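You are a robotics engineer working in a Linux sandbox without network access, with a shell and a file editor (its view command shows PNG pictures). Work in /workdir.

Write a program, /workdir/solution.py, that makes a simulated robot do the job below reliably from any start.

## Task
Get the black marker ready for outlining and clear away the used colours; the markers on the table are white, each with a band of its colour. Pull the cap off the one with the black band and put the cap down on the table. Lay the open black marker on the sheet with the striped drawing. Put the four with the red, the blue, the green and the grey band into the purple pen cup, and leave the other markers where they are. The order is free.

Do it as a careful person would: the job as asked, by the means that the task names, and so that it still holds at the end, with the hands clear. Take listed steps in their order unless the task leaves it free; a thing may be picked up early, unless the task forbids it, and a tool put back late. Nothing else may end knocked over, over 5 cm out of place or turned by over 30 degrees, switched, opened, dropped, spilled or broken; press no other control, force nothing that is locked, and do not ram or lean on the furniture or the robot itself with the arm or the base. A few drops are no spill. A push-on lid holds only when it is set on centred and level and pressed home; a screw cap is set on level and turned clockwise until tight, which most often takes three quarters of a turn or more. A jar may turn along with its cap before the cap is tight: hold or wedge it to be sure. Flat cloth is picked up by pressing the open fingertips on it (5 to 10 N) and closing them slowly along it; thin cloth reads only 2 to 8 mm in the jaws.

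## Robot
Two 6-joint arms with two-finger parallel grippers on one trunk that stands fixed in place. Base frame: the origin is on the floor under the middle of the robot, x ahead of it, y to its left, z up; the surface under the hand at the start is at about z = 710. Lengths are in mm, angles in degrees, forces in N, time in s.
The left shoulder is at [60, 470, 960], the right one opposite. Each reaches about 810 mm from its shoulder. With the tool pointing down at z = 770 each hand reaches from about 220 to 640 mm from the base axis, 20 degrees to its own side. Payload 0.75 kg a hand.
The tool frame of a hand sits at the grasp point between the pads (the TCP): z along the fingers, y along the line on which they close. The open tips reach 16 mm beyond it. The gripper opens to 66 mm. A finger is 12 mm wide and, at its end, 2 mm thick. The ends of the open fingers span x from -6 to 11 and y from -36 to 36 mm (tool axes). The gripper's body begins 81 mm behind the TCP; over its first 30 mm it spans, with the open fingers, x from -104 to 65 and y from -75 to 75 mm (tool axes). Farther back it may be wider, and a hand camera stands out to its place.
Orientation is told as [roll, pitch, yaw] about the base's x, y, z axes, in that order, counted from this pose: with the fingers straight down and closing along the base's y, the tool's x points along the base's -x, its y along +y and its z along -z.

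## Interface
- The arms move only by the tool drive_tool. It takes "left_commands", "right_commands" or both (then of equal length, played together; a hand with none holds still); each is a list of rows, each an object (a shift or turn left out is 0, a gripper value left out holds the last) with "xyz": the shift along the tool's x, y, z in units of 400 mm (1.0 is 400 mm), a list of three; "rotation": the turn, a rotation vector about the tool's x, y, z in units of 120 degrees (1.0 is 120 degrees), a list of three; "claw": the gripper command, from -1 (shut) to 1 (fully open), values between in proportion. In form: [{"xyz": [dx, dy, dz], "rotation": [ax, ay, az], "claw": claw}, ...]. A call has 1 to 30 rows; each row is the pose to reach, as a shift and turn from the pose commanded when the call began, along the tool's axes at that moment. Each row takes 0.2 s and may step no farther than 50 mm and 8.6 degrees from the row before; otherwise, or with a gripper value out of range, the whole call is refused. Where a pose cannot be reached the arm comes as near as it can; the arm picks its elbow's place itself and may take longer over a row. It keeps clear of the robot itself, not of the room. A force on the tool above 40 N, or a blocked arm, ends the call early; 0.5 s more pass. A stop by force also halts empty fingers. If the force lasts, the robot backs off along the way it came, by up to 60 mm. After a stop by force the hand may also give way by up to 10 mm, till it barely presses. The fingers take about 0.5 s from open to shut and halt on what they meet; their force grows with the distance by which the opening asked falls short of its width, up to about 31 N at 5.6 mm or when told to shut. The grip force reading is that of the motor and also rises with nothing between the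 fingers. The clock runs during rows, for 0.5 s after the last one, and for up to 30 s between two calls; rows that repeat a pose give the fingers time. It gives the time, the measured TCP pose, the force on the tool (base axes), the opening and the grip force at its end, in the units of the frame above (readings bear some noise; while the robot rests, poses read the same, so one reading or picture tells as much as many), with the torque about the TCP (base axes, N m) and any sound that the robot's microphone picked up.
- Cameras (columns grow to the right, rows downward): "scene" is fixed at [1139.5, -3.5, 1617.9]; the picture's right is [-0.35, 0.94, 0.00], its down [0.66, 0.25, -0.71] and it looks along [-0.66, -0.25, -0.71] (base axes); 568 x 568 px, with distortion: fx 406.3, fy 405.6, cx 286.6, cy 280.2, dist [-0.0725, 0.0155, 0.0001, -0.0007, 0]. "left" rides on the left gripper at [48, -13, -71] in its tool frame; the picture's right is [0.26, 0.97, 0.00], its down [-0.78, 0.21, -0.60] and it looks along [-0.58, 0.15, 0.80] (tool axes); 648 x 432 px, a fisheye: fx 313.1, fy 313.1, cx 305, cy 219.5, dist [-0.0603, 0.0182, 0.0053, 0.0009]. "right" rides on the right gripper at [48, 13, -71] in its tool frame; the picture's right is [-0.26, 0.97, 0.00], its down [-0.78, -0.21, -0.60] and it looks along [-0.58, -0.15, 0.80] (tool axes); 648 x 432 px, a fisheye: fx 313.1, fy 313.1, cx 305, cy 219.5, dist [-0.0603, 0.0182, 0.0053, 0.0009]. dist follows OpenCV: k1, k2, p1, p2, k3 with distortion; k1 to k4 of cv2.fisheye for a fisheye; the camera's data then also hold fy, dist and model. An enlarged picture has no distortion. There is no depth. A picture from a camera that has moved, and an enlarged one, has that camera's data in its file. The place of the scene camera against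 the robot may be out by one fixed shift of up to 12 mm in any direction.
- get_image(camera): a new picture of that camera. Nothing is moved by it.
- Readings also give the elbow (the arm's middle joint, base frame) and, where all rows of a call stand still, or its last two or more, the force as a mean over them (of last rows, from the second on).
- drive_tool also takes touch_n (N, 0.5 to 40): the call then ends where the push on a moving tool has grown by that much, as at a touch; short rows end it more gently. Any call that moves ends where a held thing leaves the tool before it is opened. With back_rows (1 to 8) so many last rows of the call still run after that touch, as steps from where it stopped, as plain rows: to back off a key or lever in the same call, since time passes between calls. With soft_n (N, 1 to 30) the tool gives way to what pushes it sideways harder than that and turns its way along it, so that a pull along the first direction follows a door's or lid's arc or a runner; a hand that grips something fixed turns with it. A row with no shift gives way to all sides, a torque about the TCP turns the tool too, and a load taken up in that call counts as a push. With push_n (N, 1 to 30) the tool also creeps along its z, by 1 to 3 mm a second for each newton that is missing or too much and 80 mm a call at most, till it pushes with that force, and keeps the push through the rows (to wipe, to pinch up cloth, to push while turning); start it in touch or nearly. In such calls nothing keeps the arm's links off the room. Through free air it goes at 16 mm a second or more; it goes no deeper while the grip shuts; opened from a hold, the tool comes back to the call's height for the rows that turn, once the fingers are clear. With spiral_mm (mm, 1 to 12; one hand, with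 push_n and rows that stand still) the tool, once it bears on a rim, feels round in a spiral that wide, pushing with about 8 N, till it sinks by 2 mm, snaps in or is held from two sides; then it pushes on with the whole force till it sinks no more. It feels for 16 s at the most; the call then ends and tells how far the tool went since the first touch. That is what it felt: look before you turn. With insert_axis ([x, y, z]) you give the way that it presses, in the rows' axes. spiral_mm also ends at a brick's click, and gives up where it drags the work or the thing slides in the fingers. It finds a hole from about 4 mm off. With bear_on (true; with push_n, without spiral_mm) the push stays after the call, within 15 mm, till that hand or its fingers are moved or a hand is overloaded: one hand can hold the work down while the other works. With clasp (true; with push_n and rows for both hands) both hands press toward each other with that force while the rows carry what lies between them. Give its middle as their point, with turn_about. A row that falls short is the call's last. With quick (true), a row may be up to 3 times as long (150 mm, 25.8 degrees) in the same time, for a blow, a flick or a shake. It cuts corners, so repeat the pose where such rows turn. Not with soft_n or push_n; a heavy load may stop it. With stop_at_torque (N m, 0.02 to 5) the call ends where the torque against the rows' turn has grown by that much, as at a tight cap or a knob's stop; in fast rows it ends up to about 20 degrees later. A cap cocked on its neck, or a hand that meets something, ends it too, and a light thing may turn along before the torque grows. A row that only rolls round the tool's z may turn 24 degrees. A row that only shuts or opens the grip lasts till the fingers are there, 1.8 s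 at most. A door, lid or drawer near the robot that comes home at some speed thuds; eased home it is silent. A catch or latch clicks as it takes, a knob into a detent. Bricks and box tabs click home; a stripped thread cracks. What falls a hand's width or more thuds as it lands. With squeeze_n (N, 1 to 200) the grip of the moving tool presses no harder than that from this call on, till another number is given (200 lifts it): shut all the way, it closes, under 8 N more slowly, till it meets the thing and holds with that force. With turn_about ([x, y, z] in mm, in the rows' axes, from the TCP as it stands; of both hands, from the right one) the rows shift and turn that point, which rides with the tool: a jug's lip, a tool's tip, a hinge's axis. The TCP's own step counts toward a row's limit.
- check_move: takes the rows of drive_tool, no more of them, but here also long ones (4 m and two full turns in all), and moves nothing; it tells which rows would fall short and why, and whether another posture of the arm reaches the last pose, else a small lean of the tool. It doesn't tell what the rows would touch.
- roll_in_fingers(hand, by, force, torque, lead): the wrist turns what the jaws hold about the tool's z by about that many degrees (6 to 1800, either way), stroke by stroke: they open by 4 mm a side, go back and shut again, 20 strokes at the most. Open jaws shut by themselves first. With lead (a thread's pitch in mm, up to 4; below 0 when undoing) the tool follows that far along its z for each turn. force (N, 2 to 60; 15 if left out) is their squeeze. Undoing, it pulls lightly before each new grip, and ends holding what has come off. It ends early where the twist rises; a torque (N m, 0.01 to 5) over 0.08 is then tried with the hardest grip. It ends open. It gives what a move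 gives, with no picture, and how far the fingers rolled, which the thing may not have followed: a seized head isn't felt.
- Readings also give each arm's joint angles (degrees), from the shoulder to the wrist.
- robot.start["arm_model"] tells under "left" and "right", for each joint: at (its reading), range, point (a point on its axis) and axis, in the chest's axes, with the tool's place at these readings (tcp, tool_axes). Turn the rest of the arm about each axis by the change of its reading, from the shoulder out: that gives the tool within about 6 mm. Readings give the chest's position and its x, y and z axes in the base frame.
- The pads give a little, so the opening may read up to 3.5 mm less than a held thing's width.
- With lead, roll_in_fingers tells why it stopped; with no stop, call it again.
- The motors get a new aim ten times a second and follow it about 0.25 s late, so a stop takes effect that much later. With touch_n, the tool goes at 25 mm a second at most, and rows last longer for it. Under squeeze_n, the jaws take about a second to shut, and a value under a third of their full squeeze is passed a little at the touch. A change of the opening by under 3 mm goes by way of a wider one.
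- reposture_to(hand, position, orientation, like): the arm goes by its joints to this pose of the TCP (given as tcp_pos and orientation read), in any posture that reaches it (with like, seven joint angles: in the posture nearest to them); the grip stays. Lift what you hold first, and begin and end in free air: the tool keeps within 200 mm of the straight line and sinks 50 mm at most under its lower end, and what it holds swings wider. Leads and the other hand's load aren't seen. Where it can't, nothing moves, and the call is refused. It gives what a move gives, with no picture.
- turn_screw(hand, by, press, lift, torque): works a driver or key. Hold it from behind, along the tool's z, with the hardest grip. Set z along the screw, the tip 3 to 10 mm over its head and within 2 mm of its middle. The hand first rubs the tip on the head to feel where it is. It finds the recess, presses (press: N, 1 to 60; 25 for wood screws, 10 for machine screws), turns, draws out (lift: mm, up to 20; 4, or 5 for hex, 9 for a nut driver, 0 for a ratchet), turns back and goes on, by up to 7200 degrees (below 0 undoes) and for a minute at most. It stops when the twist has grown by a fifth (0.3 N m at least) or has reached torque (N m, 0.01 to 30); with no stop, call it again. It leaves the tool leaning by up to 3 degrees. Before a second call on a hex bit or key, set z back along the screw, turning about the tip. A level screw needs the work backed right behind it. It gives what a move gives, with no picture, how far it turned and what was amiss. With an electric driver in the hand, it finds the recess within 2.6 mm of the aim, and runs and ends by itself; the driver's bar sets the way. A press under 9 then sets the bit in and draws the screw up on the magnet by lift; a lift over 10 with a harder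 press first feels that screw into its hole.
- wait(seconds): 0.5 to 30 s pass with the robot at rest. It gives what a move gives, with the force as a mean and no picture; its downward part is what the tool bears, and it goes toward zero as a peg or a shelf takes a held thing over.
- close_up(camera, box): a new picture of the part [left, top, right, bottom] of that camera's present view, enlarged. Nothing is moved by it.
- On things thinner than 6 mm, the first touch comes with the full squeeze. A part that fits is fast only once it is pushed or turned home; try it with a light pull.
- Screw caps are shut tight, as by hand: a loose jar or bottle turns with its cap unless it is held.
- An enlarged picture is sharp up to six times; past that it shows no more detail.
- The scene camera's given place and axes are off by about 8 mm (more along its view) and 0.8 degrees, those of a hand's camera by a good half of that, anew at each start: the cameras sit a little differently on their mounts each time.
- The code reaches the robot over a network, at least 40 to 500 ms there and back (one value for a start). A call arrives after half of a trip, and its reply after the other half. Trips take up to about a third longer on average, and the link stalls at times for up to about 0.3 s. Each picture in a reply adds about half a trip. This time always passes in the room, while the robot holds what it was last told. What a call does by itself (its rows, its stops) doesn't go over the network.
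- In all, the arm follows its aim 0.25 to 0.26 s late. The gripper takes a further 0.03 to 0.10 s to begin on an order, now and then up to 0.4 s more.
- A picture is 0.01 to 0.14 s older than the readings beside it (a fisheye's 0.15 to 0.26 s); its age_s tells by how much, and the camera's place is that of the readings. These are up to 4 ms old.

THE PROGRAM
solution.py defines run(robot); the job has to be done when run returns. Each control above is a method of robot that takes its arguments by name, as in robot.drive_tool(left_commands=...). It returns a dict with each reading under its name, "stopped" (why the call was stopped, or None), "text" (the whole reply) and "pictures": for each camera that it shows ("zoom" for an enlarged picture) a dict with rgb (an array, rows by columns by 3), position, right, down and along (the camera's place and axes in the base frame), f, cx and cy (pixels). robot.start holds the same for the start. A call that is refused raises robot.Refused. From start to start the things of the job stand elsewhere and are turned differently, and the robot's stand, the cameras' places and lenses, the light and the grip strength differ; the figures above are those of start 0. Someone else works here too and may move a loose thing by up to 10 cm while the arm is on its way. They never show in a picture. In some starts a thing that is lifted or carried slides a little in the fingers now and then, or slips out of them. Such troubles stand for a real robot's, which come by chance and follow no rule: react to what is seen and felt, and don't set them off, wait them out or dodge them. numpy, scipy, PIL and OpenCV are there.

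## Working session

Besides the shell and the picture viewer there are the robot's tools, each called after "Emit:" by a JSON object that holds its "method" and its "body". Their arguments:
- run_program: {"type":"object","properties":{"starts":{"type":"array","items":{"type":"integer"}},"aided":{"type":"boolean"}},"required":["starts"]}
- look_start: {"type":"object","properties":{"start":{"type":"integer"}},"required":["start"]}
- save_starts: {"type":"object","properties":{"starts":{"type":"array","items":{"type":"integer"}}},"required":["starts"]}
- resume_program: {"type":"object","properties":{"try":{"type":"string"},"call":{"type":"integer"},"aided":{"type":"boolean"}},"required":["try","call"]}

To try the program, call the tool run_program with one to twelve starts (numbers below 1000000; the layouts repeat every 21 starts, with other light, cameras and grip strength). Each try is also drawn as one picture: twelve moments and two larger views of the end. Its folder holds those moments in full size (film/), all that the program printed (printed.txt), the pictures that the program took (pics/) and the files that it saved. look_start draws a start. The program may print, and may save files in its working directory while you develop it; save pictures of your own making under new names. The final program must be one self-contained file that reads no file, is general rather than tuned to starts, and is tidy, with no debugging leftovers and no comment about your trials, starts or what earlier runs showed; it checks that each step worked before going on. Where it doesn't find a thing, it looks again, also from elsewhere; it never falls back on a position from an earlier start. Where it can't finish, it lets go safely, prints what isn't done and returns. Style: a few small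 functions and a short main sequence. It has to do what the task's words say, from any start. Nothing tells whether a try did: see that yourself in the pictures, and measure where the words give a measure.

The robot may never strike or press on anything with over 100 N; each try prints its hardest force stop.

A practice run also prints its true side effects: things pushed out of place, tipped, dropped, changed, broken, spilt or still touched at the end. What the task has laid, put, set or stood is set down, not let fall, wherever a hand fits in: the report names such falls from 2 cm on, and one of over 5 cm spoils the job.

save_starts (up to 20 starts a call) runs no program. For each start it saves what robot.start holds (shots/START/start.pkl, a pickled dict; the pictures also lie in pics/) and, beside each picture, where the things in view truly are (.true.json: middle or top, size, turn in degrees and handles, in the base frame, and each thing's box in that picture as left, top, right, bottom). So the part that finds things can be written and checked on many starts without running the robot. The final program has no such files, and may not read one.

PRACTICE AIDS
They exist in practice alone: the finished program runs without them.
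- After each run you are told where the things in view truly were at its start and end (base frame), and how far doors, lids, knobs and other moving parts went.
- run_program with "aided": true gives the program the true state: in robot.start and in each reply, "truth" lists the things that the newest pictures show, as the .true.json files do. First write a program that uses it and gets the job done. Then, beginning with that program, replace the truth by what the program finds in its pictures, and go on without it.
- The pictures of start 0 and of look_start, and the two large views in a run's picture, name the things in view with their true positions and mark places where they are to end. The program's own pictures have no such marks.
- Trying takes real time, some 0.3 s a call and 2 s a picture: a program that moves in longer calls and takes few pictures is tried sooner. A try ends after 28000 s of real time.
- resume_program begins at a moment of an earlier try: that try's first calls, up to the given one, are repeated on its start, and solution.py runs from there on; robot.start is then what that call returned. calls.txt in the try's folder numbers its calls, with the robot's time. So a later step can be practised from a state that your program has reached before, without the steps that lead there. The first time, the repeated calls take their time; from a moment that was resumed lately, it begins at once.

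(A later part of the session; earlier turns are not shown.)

View /tmp/m0.png

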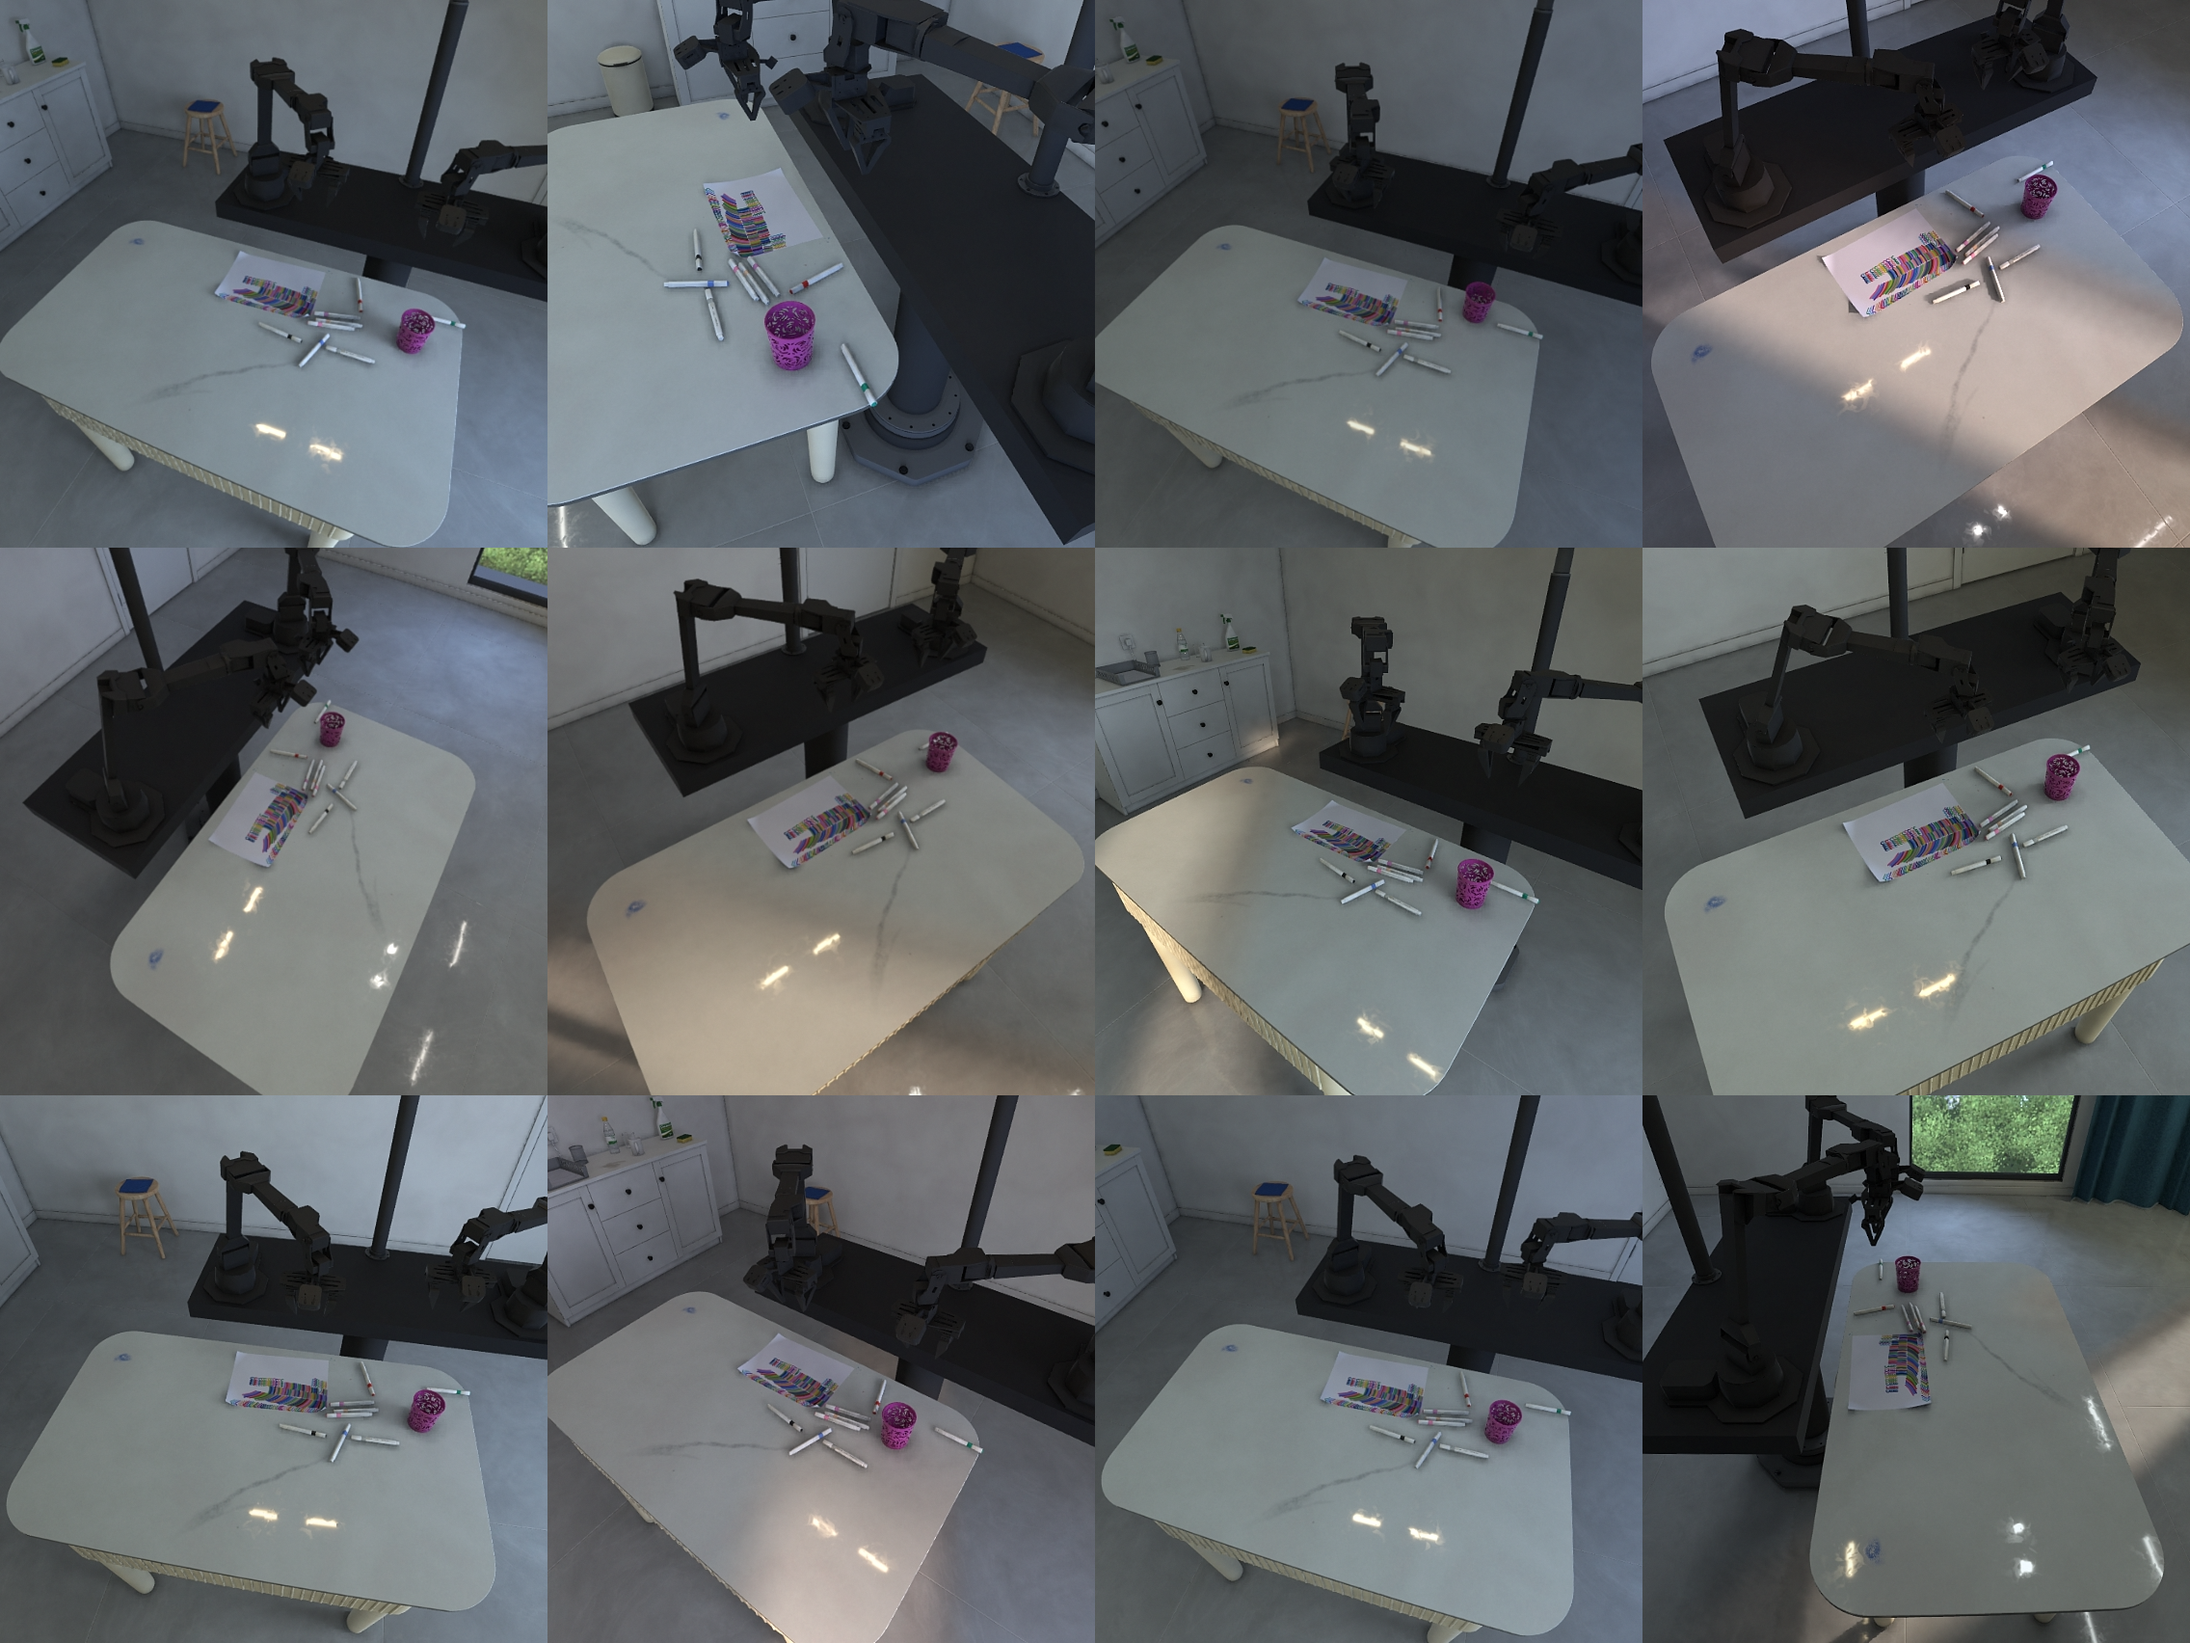

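```bash
cd /workdir; cat > solution.py <<'E'
import numpy as np, pickle
def show(r):
    print({k:(v if k!='pictures' else {c:{a:(b if a!='rgb' else b.shape) for a,b in p.items()} for c,p in v.items()}) for k,v in r.items() if k not in('arm_model',)})
def run(robot):
    print([m for m in dir(robot) if not m.startswith('_')])
    r=robot.close_up(camera='scene',box=[260,270,400,410]); show(r)
    r=robot.close_up(camera='right',box=[260,0,480,200]); show(r)
    r=robot.close_up(camera='left',box=[250,20,450,200]); show(r)
    r=robot.drive_tool(right_commands=[{'xyz':[-0.02*i,0,0.05*i]} for i in range(1,11)]); show(r)
    r=robot.get_image(camera='right'); show(r)
    r=robot.close_up(camera='right',box=[200,60,420,260]); show(r)
    r=robot.check_move(right_commands=[{'xyz':[-1,0,0.1]}]); show(r)
    r=robot.wait(seconds=1); show(r)
E
```

```text
(no output)
```

Emit:
{"method": "run_program", "body": {"starts": [0], "aided": true}}

```text
start 0: the program ran to its end; ended at 5 s after 8 calls; force stops 0; side effects: none; picture: runs/003_start0/film.png
truly, at the start (base frame, mm): black marker middle [517.0, -237.0, 716.0], turned -88.0 degrees; white table top [440.0, -355.0, 710.0], turned -90.0 degrees; striped drawing middle [352.0, -327.0, 711.0], its own corners [[240.0, -184.0, 710.0], [255.0, -479.0, 719.0], [463.0, -467.0, 726.0], [438.0, -181.0, 730.0]], 100% lying open; red marker middle [296.0, -61.0, 716.0], turned -177.0 degrees; pen cup middle [418.0, 108.0, 759.0], turned -1.0 degrees; grey marker middle [518.0, -34.0, 716.0], turned 79.0 degrees; cornflower blue marker middle [540.0, -130.0, 716.0], turned -26.0 degrees; emerald green marker middle [308.0, 184.0, 716.0], turned -44.0 degrees; red marker cap middle [348.0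, -45.0, 716.0], turned -154.0 degrees; emerald green marker cap middle [306.0, 238.0, 716.0], turned -22.0 degrees; mauve marker cap middle [413.0, -155.0, 716.0], turned 87.0 degrees; peach marker cap middle [436.0, -142.0, 716.0], turned 103.0 degrees; rose pink marker cap middle [453.0, -161.0, 716.0], turned 101.0 degrees; peach marker middle [425.0, -89.0, 716.0], turned 101.0 degrees; mauve marker middle [400.0, -101.0, 716.0], turned 86.0 degrees; rose pink marker middle [442.0, -107.0, 716.0], turned 103.0 degrees
truly, at the end (base frame, mm): black marker middle [517.0, -237.0, 716.0], turned -88.0 degrees; white table top [440.0, -355.0, 710.0], turned -90.0 degrees; striped drawing middle [352.0, -327.0, 711.0], its own corners [[240.0, -184.0, 710.0], [255.0, -479.0, 719.0], [463.0, -467.0, 726.0], [438.0, -181.0, 730.0]], 100% lying open; red marker middle [296.0, -61.0, 716.0], turned -177.0 degrees; pen cup middle [418.0, 108.0, 759.0], turned -1.0 degrees; grey marker middle [518.0, -34.0, 716.0], turned 79.0 degrees; cornflower blue marker middle [540.0, -130.0, 716.0], turned -26.0 degrees; emerald green marker middle [308.0, 184.0, 716.0], turned -44.0 degrees; rose pink marker cap middle [453.0, -161.0, 716.0], turned 101.0 degrees; mauve marker cap middle [413.0, -155.0, 716.0], turned 87.0 degrees; peach marker cap middle [436.0, -142.0, 716.0], turned 103.0 degrees; black marker cap middle [522.0, -183.0, 716.0], turned -101.0 degrees; cornflower blue marker cap middle [488.0, -112.0, 716.0], turned -16.0 degrees; rose pink marker middle [442.0, -107.0, 716.0], turned 103.0 degrees; mauve marker middle [400.0, -101.0, 716.0], turned 86.0 degrees; peach marker middle [425.0, -89.0, 716.0], turned 101.0 degrees
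h': [{'name': 'black marker', 'centre': [517.0, -237.0, 716.0], 'size': [12.0, 13.0, 128.0], 'yaw': -88.0, 'tilt': 90, 'foot_top_z': [710.0, 722.0]}, {'name': 'white table', 'top': [440.0, -355.0, 710.0], 'size': [1000.0, 420.0], 'yaw': -90.0}, {'name': 'striped drawing', 'centre': [352.0, -327.0, 711.0], 'corners': [[463.0, -467.0, 726.0], [436.0, -177.0, 724.0], [240.0, -184.0, 710.0], [255.0, -479.0, 719.0]], 'top_z': 730.0, 'own_corners': [[240.0, -184.0, 710.0], [255.0, -479.0, 719.0], [463.0, -467.0, 726.0], [438.0, -181.0, 730.0]], 'lies_open': 1.0}, {'name': 'red marker', 'centre': [296.0, -61.0, 716.0], 'size': [12.0, 13.0, 128.0], 'yaw': -177.0, 'tilt': 90, 'foot_top_z': [710.0, 722.0]}, {'name': 'pen cup', 'centre': [418.0, 108.0, 759.0], 'size': [86.0, 86.0, 98.0], 'yaw': -1.0, 'tilt': 0, 'foot_top_z': [710.0, 808.0]}, {'name': 'grey marker', 'centre': [518.0, -34.0, 716.0], 'size': [12.0, 13.0, 128.0], 'yaw': 79.0, 'tilt': 90, 'foot_top_z': [710.0, 722.0]}, {'name': 'cornflower blue marker', 'centre': [540.0, -130.0, 716.0], 'size': [12.0, 13.0, 128.0], 'yaw': -26.0, 'tilt': 90, 'foot_top_z': [710.0, 722.0]}, {'name': 'emerald green marker', 'centre': [308.0, 184.0, 716.0], 'size': [12.0, 13.0, 128.0], 'yaw': -44.0, 'tilt': 90, 'foot_top_z': [710.0, 722.0]}, {'name': 'rose pink marker cap', 'centre': [453.0, -161.0, 716.0], 'size': [12.0, 13.0, 30.0], 'yaw': 101.0, 'tilt': 90, 'foot_top_z': [710.0, 722.0]}, {'name': 'mauve marker cap', 'centre': [413.0, -155.0, 716.0], 'size': [12.0, 13.0, 30.0], 'yaw': 87.0, 'tilt': 90, 'foot_top_z': [710.0, 722.0]}, {'name': 'peach marker cap', 'centre': [436.0, -142.0, 716.0], 'size': [12.0, 13.0, 30.0], 'yaw': 103.0, 'tilt': 90, 'foot_top_z': [710.0, 722.0]}, {'name': 'black marker cap', 'centre': [522.0, -183.0, 716.0],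 'size': [12.0, 13.0, 30.0], 'yaw': -101.0, 'tilt': 90, 'foot_top_z': [710.0, 722.0]}, {'name': 'cornflower blue marker cap', 'centre': [488.0, -112.0, 716.0], 'size': [12.0, 13.0, 30.0], 'yaw': -16.0, 'tilt': 90, 'foot_top_z': [710.0, 722.0]}, {'name': 'rose pink marker', 'centre': [442.0, -107.0, 716.0], 'size': [12.0, 13.0, 128.0], 'yaw': 103.0, 'tilt': 90, 'foot_top_z': [710.0, 722.0]}, {'name': 'mauve marker', 'centre': [400.0, -101.0, 716.0], 'size': [12.0, 13.0, 128.0], 'yaw': 86.0, 'tilt': 90, 'foot_top_z': [710.0, 722.0]}, {'name': 'peach marker', 'centre': [425.0, -89.0, 716.0], 'size': [12.0, 13.0, 128.0], 'yaw': 101.0, 'tilt': 90, 'foot_top_z': [710.0, 722.0]}], 'pictures': {}}
```

```bash
cd /workdir; ls -R runs/003_start0 | head -60; cat runs/003_start0/calls.txt; sed -e "s/'truth': \[.*\]}\]//" runs/003_start0/printed.txt | cut -c1-2200
```

```text
runs/003_start0:
calls.txt
film
film.png
pics
printed.txt
solution.py

runs/003_start0/film:
00_0s.png
01_0s.png
02_0s.png
03_0s.png
04_0s.png
05_0s.png
06_5s.png
07_5s.png
08_5s.png
09_5s.png
10_5s.png
11_5s.png

runs/003_start0/pics:
000_left.json
000_left.png
000_right.json
000_right.png
000_scene.json
000_scene.png
001_zoom.json
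001_zoom.png
002_zoom.json
002_zoom.png
003_zoom.json
003_zoom.png
005_right.json
005_right.png
006_zoom.json
006_zoom.png
1 0.1 s close_up
2 0.2 s close_up
3 0.3 s close_up
4 3.0 s drive_tool
5 3.1 s get_image
6 3.2 s close_up
7 3.4 s check_move
8 5.0 s wait
['Refused', 'start']
{'stopped': None, 'text': '4.00 times; it has an f, cx and cy of its own', '4.00 times; it has an f, cx and cy of its own': '', , 'pictures': {'zoom': {'position': array([1139.5,   -3.5, 1617.9]), 'right': array([-0.3508,  0.9365,  0.    ]), 'down': array([ 0.6625,  0.2482, -0.7068]), 'along': array([-0.6619, -0.2479, -0.7074]), 'f': 1624.5, 'cx': 107.5, 'cy': 41.1, 'age_s': 0.12, 'rgb': (568, 568, 3)}}}
{'stopped': None, 'text': '2.04 times; it has an f, cx and cy of its own', '2.04 times; it has an f, cx and cy of its own': '', , 'pictures': {'zoom': {'position': array([ 311.1, -202.8, 1132.5]), 'right': array([ 0.2545,  0.967 , -0.0059]), 'down': array([ 0.7804, -0.2018,  0.5919]), 'along': array([ 0.5712, -0.1552, -0.806 ]), 'f': 638.4, 'cx': 115.6, 'cy': 677.7, 'age_s': 0.187, 'rgb': (648, 648, 3)}}}
{'stopped': None, 'text': '2.48 times; it has an f, cx and cy of its own', '2.48 times; it has an f, cx and cy of its own': '', , 'pictures': {'zoom': {'position': array([ 294.9,   79.3, 1095.4]), 'right': array([-0.2556,  0.9667,  0.0137]), 'down': array([0.7799, 0.1977, 0.5939]), 'along': array([ 0.5715,  0.1624, -0.8044]), 'f': 777.3, 'cx': 165.8, 'cy': 680.0, 'age_s': 0.209, 'rgb': (648, 648, 3)}}}
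{'stopped': None, 'text': "time_s: 3.0\nleft_tcp_pos: [341.7, 93.5, 1023.5]\nleft_orientation: [0.6, 0.4, -0.1]\nleft_force: [6.0, -7.2, 4.4]\nleft_torque: [0.28, 0.3, 0.01]\nleft_finger_gap: 66.1\nleft_grip_force: 0.1\nleft_joint angles: [53.2, 23.2, 0.0, 64.7, 0.0, 92.8, 53.1]\nleft_elbow: [160.9, 329.9, 1212.8]\nright_tcp_pos: [434.3, -218.9, 863.5]\nright_orientation: [-0.3, 0.5, 0.1]\nright_force: [-11.7, -8.0, 1.7]\nright_torque: [-0.3, 0.29, 0.01]\nright_finger_gap: 65.8\nright_grip_force: 0.0\nright_joint angles: [33.8, 26.4, 0.0, 91.1, 0.1, 63.1, 33.7]\nright_elbow: [214.4, -367.9, 1200.2]\nright joints allow a turn about the tool's z of: [140.0, -200.0]\nchest position: [0.0, -0.1, 960.1]\nchest axes: [[1.0, 0.0, 0.0], [0.0, 1.0, 0.0], [0.0, 0.0, 1.0]]", 'time_s': 3.0, 'left_tcp_pos': [341.7, 93.5, 1023.5], 'left_orientation': [0.6, 0.4, -0.1], 'left_force': [6.0, -7.2, 4.4], 'left_torque': [0.28, 0.3, 0.01], 'left_finger_gap': 66.1, 'left_grip_force': 0.1, 'left_joint angles': [53.2, 23.2, 0.0, 64.7, 0.0, 92.8, 53.1], 'left_elbow': [160.9, 329.9, 1212.8], 'right_tcp_pos': [434.3, -218.9, 863.5], 'right_orientation': [-0.3, 0.5, 0.1], 'right_force': [-11.7, -8.0, 1.7], 'right_torque': [-0.3, 0.29, 0.01], 'right_finger_gap': 65.8, 'right_grip_force': 0.0, 'right_joint angles': [33.8, 26.4, 0.0, 91.1, 0.1, 63.1, 33.7], 'right_elbow': [214.4, -367.9, 1200.2], "right joints allow a turn about the tool's z of": [140.0, -200.0], 'chest position': [0.0, -0.1, 960.1], 'chest axes': [[1.0, 0.0, 0.0], [0.0, 1.0, 0.0], [0.0, 0.0, 1.0]], , 'pictures': {}}
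{'stopped': None, 'text': 'taken', 'taken': '', , 'pictures': {'right': {'position': array([ 387.5, -205.9,  934.5]), 'right': array([ 0.2534,  0.9673, -0.0045]), 'down': array([ 0.7817, -0.2021,  0.59  ]), 'along': array([ 0.5699, -0.1531, -0.8073]), 'f': 313.1, 'cx': 305.0, 'cy': 219.5, 'fy': 313.1, 'dist': array([-0.0603,  0.0182,  0.0053,  0.0009]), 'model': 'fisheye', 'age_s': 0.18, 'rgb': (432, 648, 3)}}}
{'stopped': None, 'text': '2.49 times; it has an f, cx and cy of its own', '2.49 times; it has an f, cx and cy of its own': '', , 'pictures': {'zoom': {'position': array([ 387.7, -205.8,  934.3]), 'right': array([ 0.2534,  0.9673, -0.0036]), 'down': array([ 0.7811, -0.2025,  0.5907]), 'along': array([ 0.5707, -0.1525, -0.8069]), 'f': 779.4, 'cx': 307.3, 'cy': 506.3, 'age_s': 0.176, 'rgb': (648, 648, 3)}}}
{'stopped': None, 'text': 'right hand would fall short: row 1 (row 1: joint 2 at its end (1 is at the shoulder); short by 235.0 mm and 0.0 degrees; no clear posture reaches the last pose from here)', 'right hand would fall short': 'row 1 (row 1: joint 2 at its end (1 is at the shoulder); short by 235.0 mm and 0.0 degrees; no clear posture reaches the last pose from here)', , 'pictures': {}}
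{'stopped': None, 'text': 'time_s: 5.0\nleft_tcp_pos: [341.7, 93.4, 1023.2]\nleft_orientation: [0.6, 0.4, -0.1]\nleft_force: [5.5, -6.3, 4.2]\nleft_mean force: [5.07, -6.75, 4.19]\nleft_torque: [0.25, 0.26, -0.01]\nleft_finger_gap: 66.1\nleft_grip_force: 0.2\nleft_joint angles: [53.2, 23.2, 0.0, 64.7, 0.0, 92.8, 53.1]\nleft_elbow: [160.9, 329.9, 1212.8]\nright_tcp_pos: [435.2, -218.6, 863.0]\nright_orientation: [-0.2, 0.4, 0.1]\nright_force: [-9.4, -5.2, 2.3]\nright_mean force: [-9.82, -5.87, 2.93]\nright_torque: [-0.27, 0.28, 0.03]\nright_finger_gap: 65.8\nright_grip_force: 0.0\nright_joint angles: [33.8, 26.5, 0.0, 91.1, 0.1, 62.8, 33.6]\nright_elbow: [219.5, -363.2, 1201.5]\nchest position: [0.0, -0.1, 960.1]\nchest axes: [[1.0, 0.0, 0.0], [0.0, 1.0, 0.0], [0.0, 0.0, 1.0]]', 'time_s': 5.0, 'left_tcp_pos': [341.7, 93.4, 1023.2], 'left_orientation': [0.6, 0.4, -0.1], 'left_force': [5.5, -6.3, 4.2], 'left_mean force': [5.07, -6.75, 4.19], 'left_torque': [0.25, 0.26, -0.01], 'left_finger_gap': 66.1, 'left_grip_force': 0.2, 'left_joint angles': [53.2, 23.2, 0.0, 64.7, 0.0, 92.8, 53.1], 'left_elbow': [160.9, 329.9, 1212.8], 'right_tcp_pos': [435.2, -218.6, 863.0], 'right_orientation': [-0.2, 0.4, 0.1], 'right_force': [-9.4, -5.2, 2.3], 'right_mean force': [-9.82, -5.87, 2.93], 'right_torque': [-0.27, 0.28, 0.03], 'right_finger_gap': 65.8, 'right_grip_force': 0.0, 'right_joint angles': [33.8, 26.5, 0.0, 91.1, 0.1, 62.8, 33.6], 'right_elbow': [219.5, -363.2, 1201.5], 'chest position': [0.0, -0.1, 960.1], 'chest axes': [[1.0, 0.0, 0.0], [0.0, 1.0, 0.0], [0.0, 0.0, 1.0]], , 'pictures': {}}
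```

```bash
cd /workdir; cat > /workdir/mont.py <<'E'
import sys
from PIL import Image, ImageDraw
def mont(files,out,cols=3,scale=1.0):
    ims=[Image.open(f).convert('RGB') for f in files]
    ims=[i.resize((int(i.width*scale),int(i.height*scale)),Image.LANCZOS) for i in ims]
    w=max(i.width for i in ims);h=max(i.height for i in ims)
    cols=min(cols,len(ims))
    W=Image.new('RGB',(w*cols,h*((len(ims)+cols-1)//cols)))
    d=ImageDraw.Draw(W)
    for j,i in enumerate(ims):
        W.paste(i,(w*(j%cols),h*(j//cols))); d.text((w*(j%cols)+3,h*(j//cols)+3),files[j].split('/')[-1],fill=(255,255,0))
    W.save(out)
if __name__=='__main__':
    mont(sys.argv[4:],sys.argv[1],int(sys.argv[2]),float(sys.argv[3]))
E
python3 mont.py /tmp/a.png 3 1 runs/003_start0/pics/00[1-6]*.png runs/003_start0/film/11*.png
```

```text
(no output)
```

View /tmp/a.png

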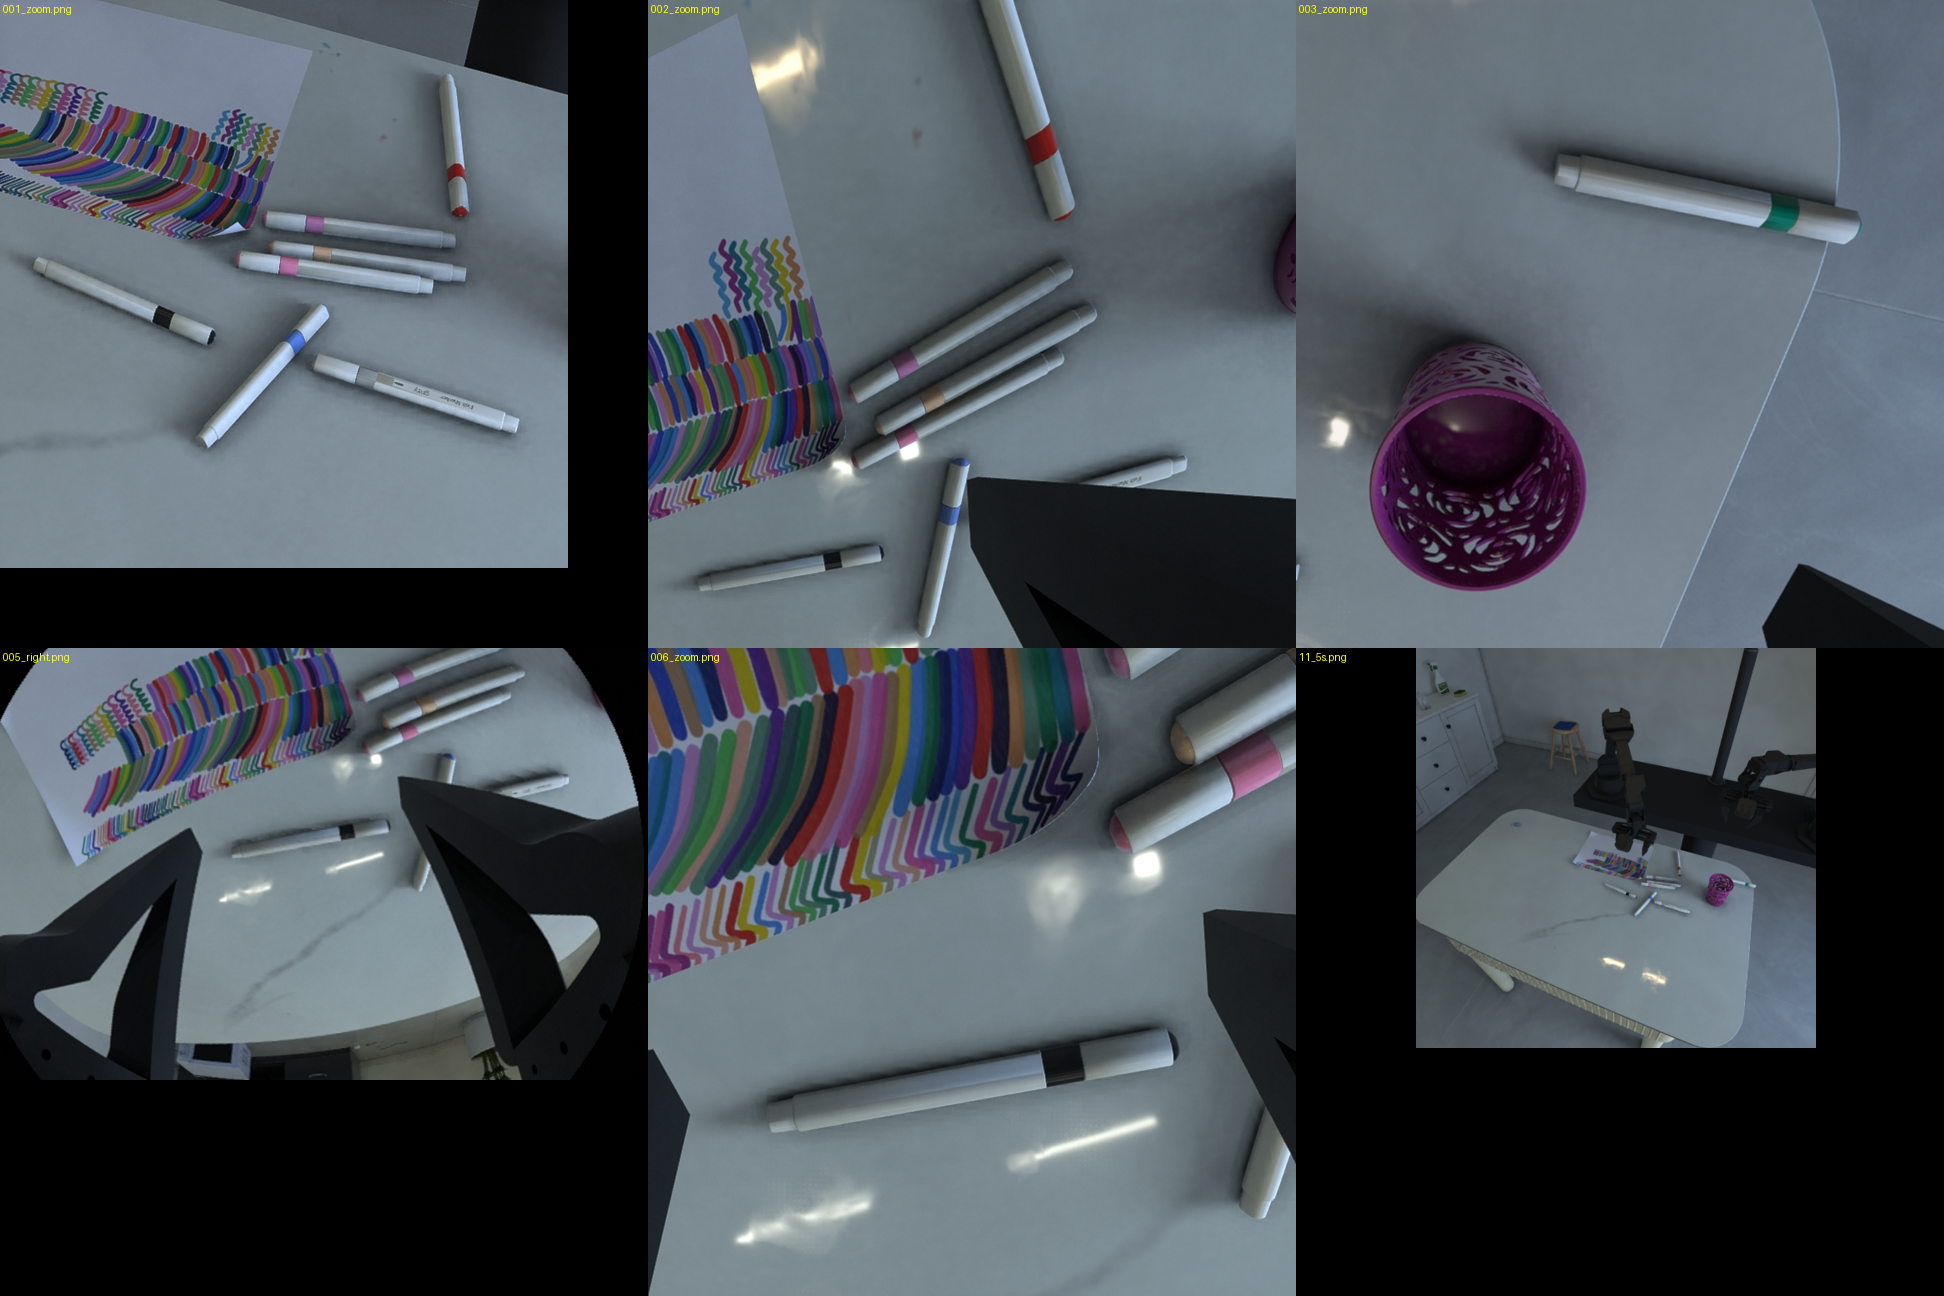

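```bash
cd /workdir; mkdir -p dev; cat > dev/base.py <<'E'
import numpy as np, cv2, pickle
from scipy.spatial.transform import Rotation as Rot
DOWN=np.diag([-1.,1.,-1.])
def unit(v): return np.asarray(v,float)/np.linalg.norm(v)
def rot(axis,deg): return Rot.from_rotvec(unit(axis)*np.radians(deg)).as_matrix()
def pose(R,p):
    T=np.eye(4);T[:3,:3]=R;T[:3,3]=p;return T
def read_pose(r,h): return pose(Rot.from_euler('xyz',r[h+'_orientation'],degrees=True).as_matrix()@DOWN,r[h+'_tcp_pos'])
def fk(m,q,chest=(0,0,960)):
    T=np.eye(4)
    for p,a,d in zip(m['point'],m['axis'],np.asarray(q)-m['at']):
        if np.any(a):
            R=rot(a,d);T=T@pose(R,p-R@p)
    T=T@pose(np.array(m['tool_axes']).T,m['tcp']);T[:3,3]+=chest
    return T
def project(c,P):
    X=(np.asarray(P,float)-c['position'])@np.array([c['right'],c['down'],c['along']]).T
    z=np.maximum(X[...,2],1e-3);x,y=X[...,0]/z,X[...,1]/z
    k=c.get('dist')
    if c.get('model')=='fisheye':
        r=np.hypot(x,y)+1e-9;t=np.arctan(r);t2=t*t
        s=t*(1+t2*(k[0]+t2*(k[1]+t2*(k[2]+t2*k[3]))))/r;x,y=x*s,y*s
    elif k is not None:
        r2=x*x+y*y;s=1+r2*(k[0]+r2*(k[1]+r2*k[4]))
        x,y=x*s+2*k[2]*x*y+k[3]*(r2+2*x*x),y*s+k[2]*(r2+2*y*y)+2*k[3]*x*y
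    return np.stack([c['f']*x+c['cx'],c.get('fy',c['f'])*y+c['cy']],-1)
class Bot:
    def __init__(s,robot): s.robot=robot;s.r=dict(robot.start);s.log=[]
    def note(s,kind,r):
        s.r.update(r); s.log.append((kind,{k:v for k,v in s.r.items() if k not in('pictures','text')},r.get('pictures'))); return r
    def pose(s,h): return read_pose(s.r,h)
    def move(s,h,T,claw=None,step=30,turn=6,hold=0,**kw):
        D=np.linalg.inv(s.pose(h))@T
        v=Rot.from_matrix(D[:3,:3]).as_rotvec(degrees=True);p=D[:3,3]
        n=int(max(np.linalg.norm(p)/step,np.linalg.norm(v)/turn))+1
        n=min(n,30-hold)
        rows=[{'xyz':list(p*min(1,i/n)/400),'rotation':list(v*min(1,i/n)/120)} for i in range(1,n+1+hold)]
        if claw is not None:
            for r in rows: r['claw']=claw
        return s.note('move',s.robot.drive_tool(**{h+'_commands':rows},**kw))
    def pic(s,c): return s.note('pic',s.robot.get_image(camera=c))['pictures'][c]
    def zoom(s,c,box): return s.note('zoom_'+c,s.robot.close_up(camera=c,box=[int(b) for b in box]))['pictures']['zoom']
    def save(s): pickle.dump(s.log,open('log.pkl','wb'))
def tool(yaw,tilt=0,roll=0):
    return rot([0,0,1],yaw)@rot([0,1,0],-tilt)@rot([1,0,0],roll)@DOWN
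E
cat > dev/e1.py <<'E'
def run(robot):
    b=Bot(robot)
    tr={t['name']:t for t in robot.start['truth']}
    c=np.array(tr['mauve marker']['centre'])
    sc=robot.start['pictures']['scene']
    b.move('left',pose(tool(0),[280,470,1050])); b.move('right',pose(tool(0),[280,-470,1050]))
    b.pic('scene')
    for d in ([0,-200,0],[50,0,0],[-20,220,0]):
        u,v=project(sc,c+d); b.zoom('scene',[u-65,v-65,u+65,v+65])
    for h,s in(('right',1),('left',-1)):
        for (dx,dy,z,yaw,tilt) in [(-80,-100,950,30,0),(-80,-100,950,30,-25),(0,-50,900,0,0),(0,-50,900,90,0),(0,-50,900,-60,0),(-20,-30,860,45,30),(-60,-60,860,45,0),(20,-60,850,20,15),(-80,-100,950,30,0),(-150,-200,1000,30,-10)]:
            p=c+[dx,s*dy+(30 if s<0 else -30),0];p[2]=z
            T=pose(tool(s*yaw,tilt),p)
            b.move(h,T); e=b.pose(h)[:3,3]-p
            b.move(h,T,hold=3); print(h,p,np.round(e,1),np.round(b.pose(h)[:3,3]-p,1),b.r[h+'_orientation'],b.r[h+'_joint angles'],b.r['stopped'])
            b.pic(h)
        b.move(h,pose(tool(0),[280,-s*470,1050]))
    b.save()
E
cat dev/base.py dev/e1.py > solution.py
```

```text
(no output)
```

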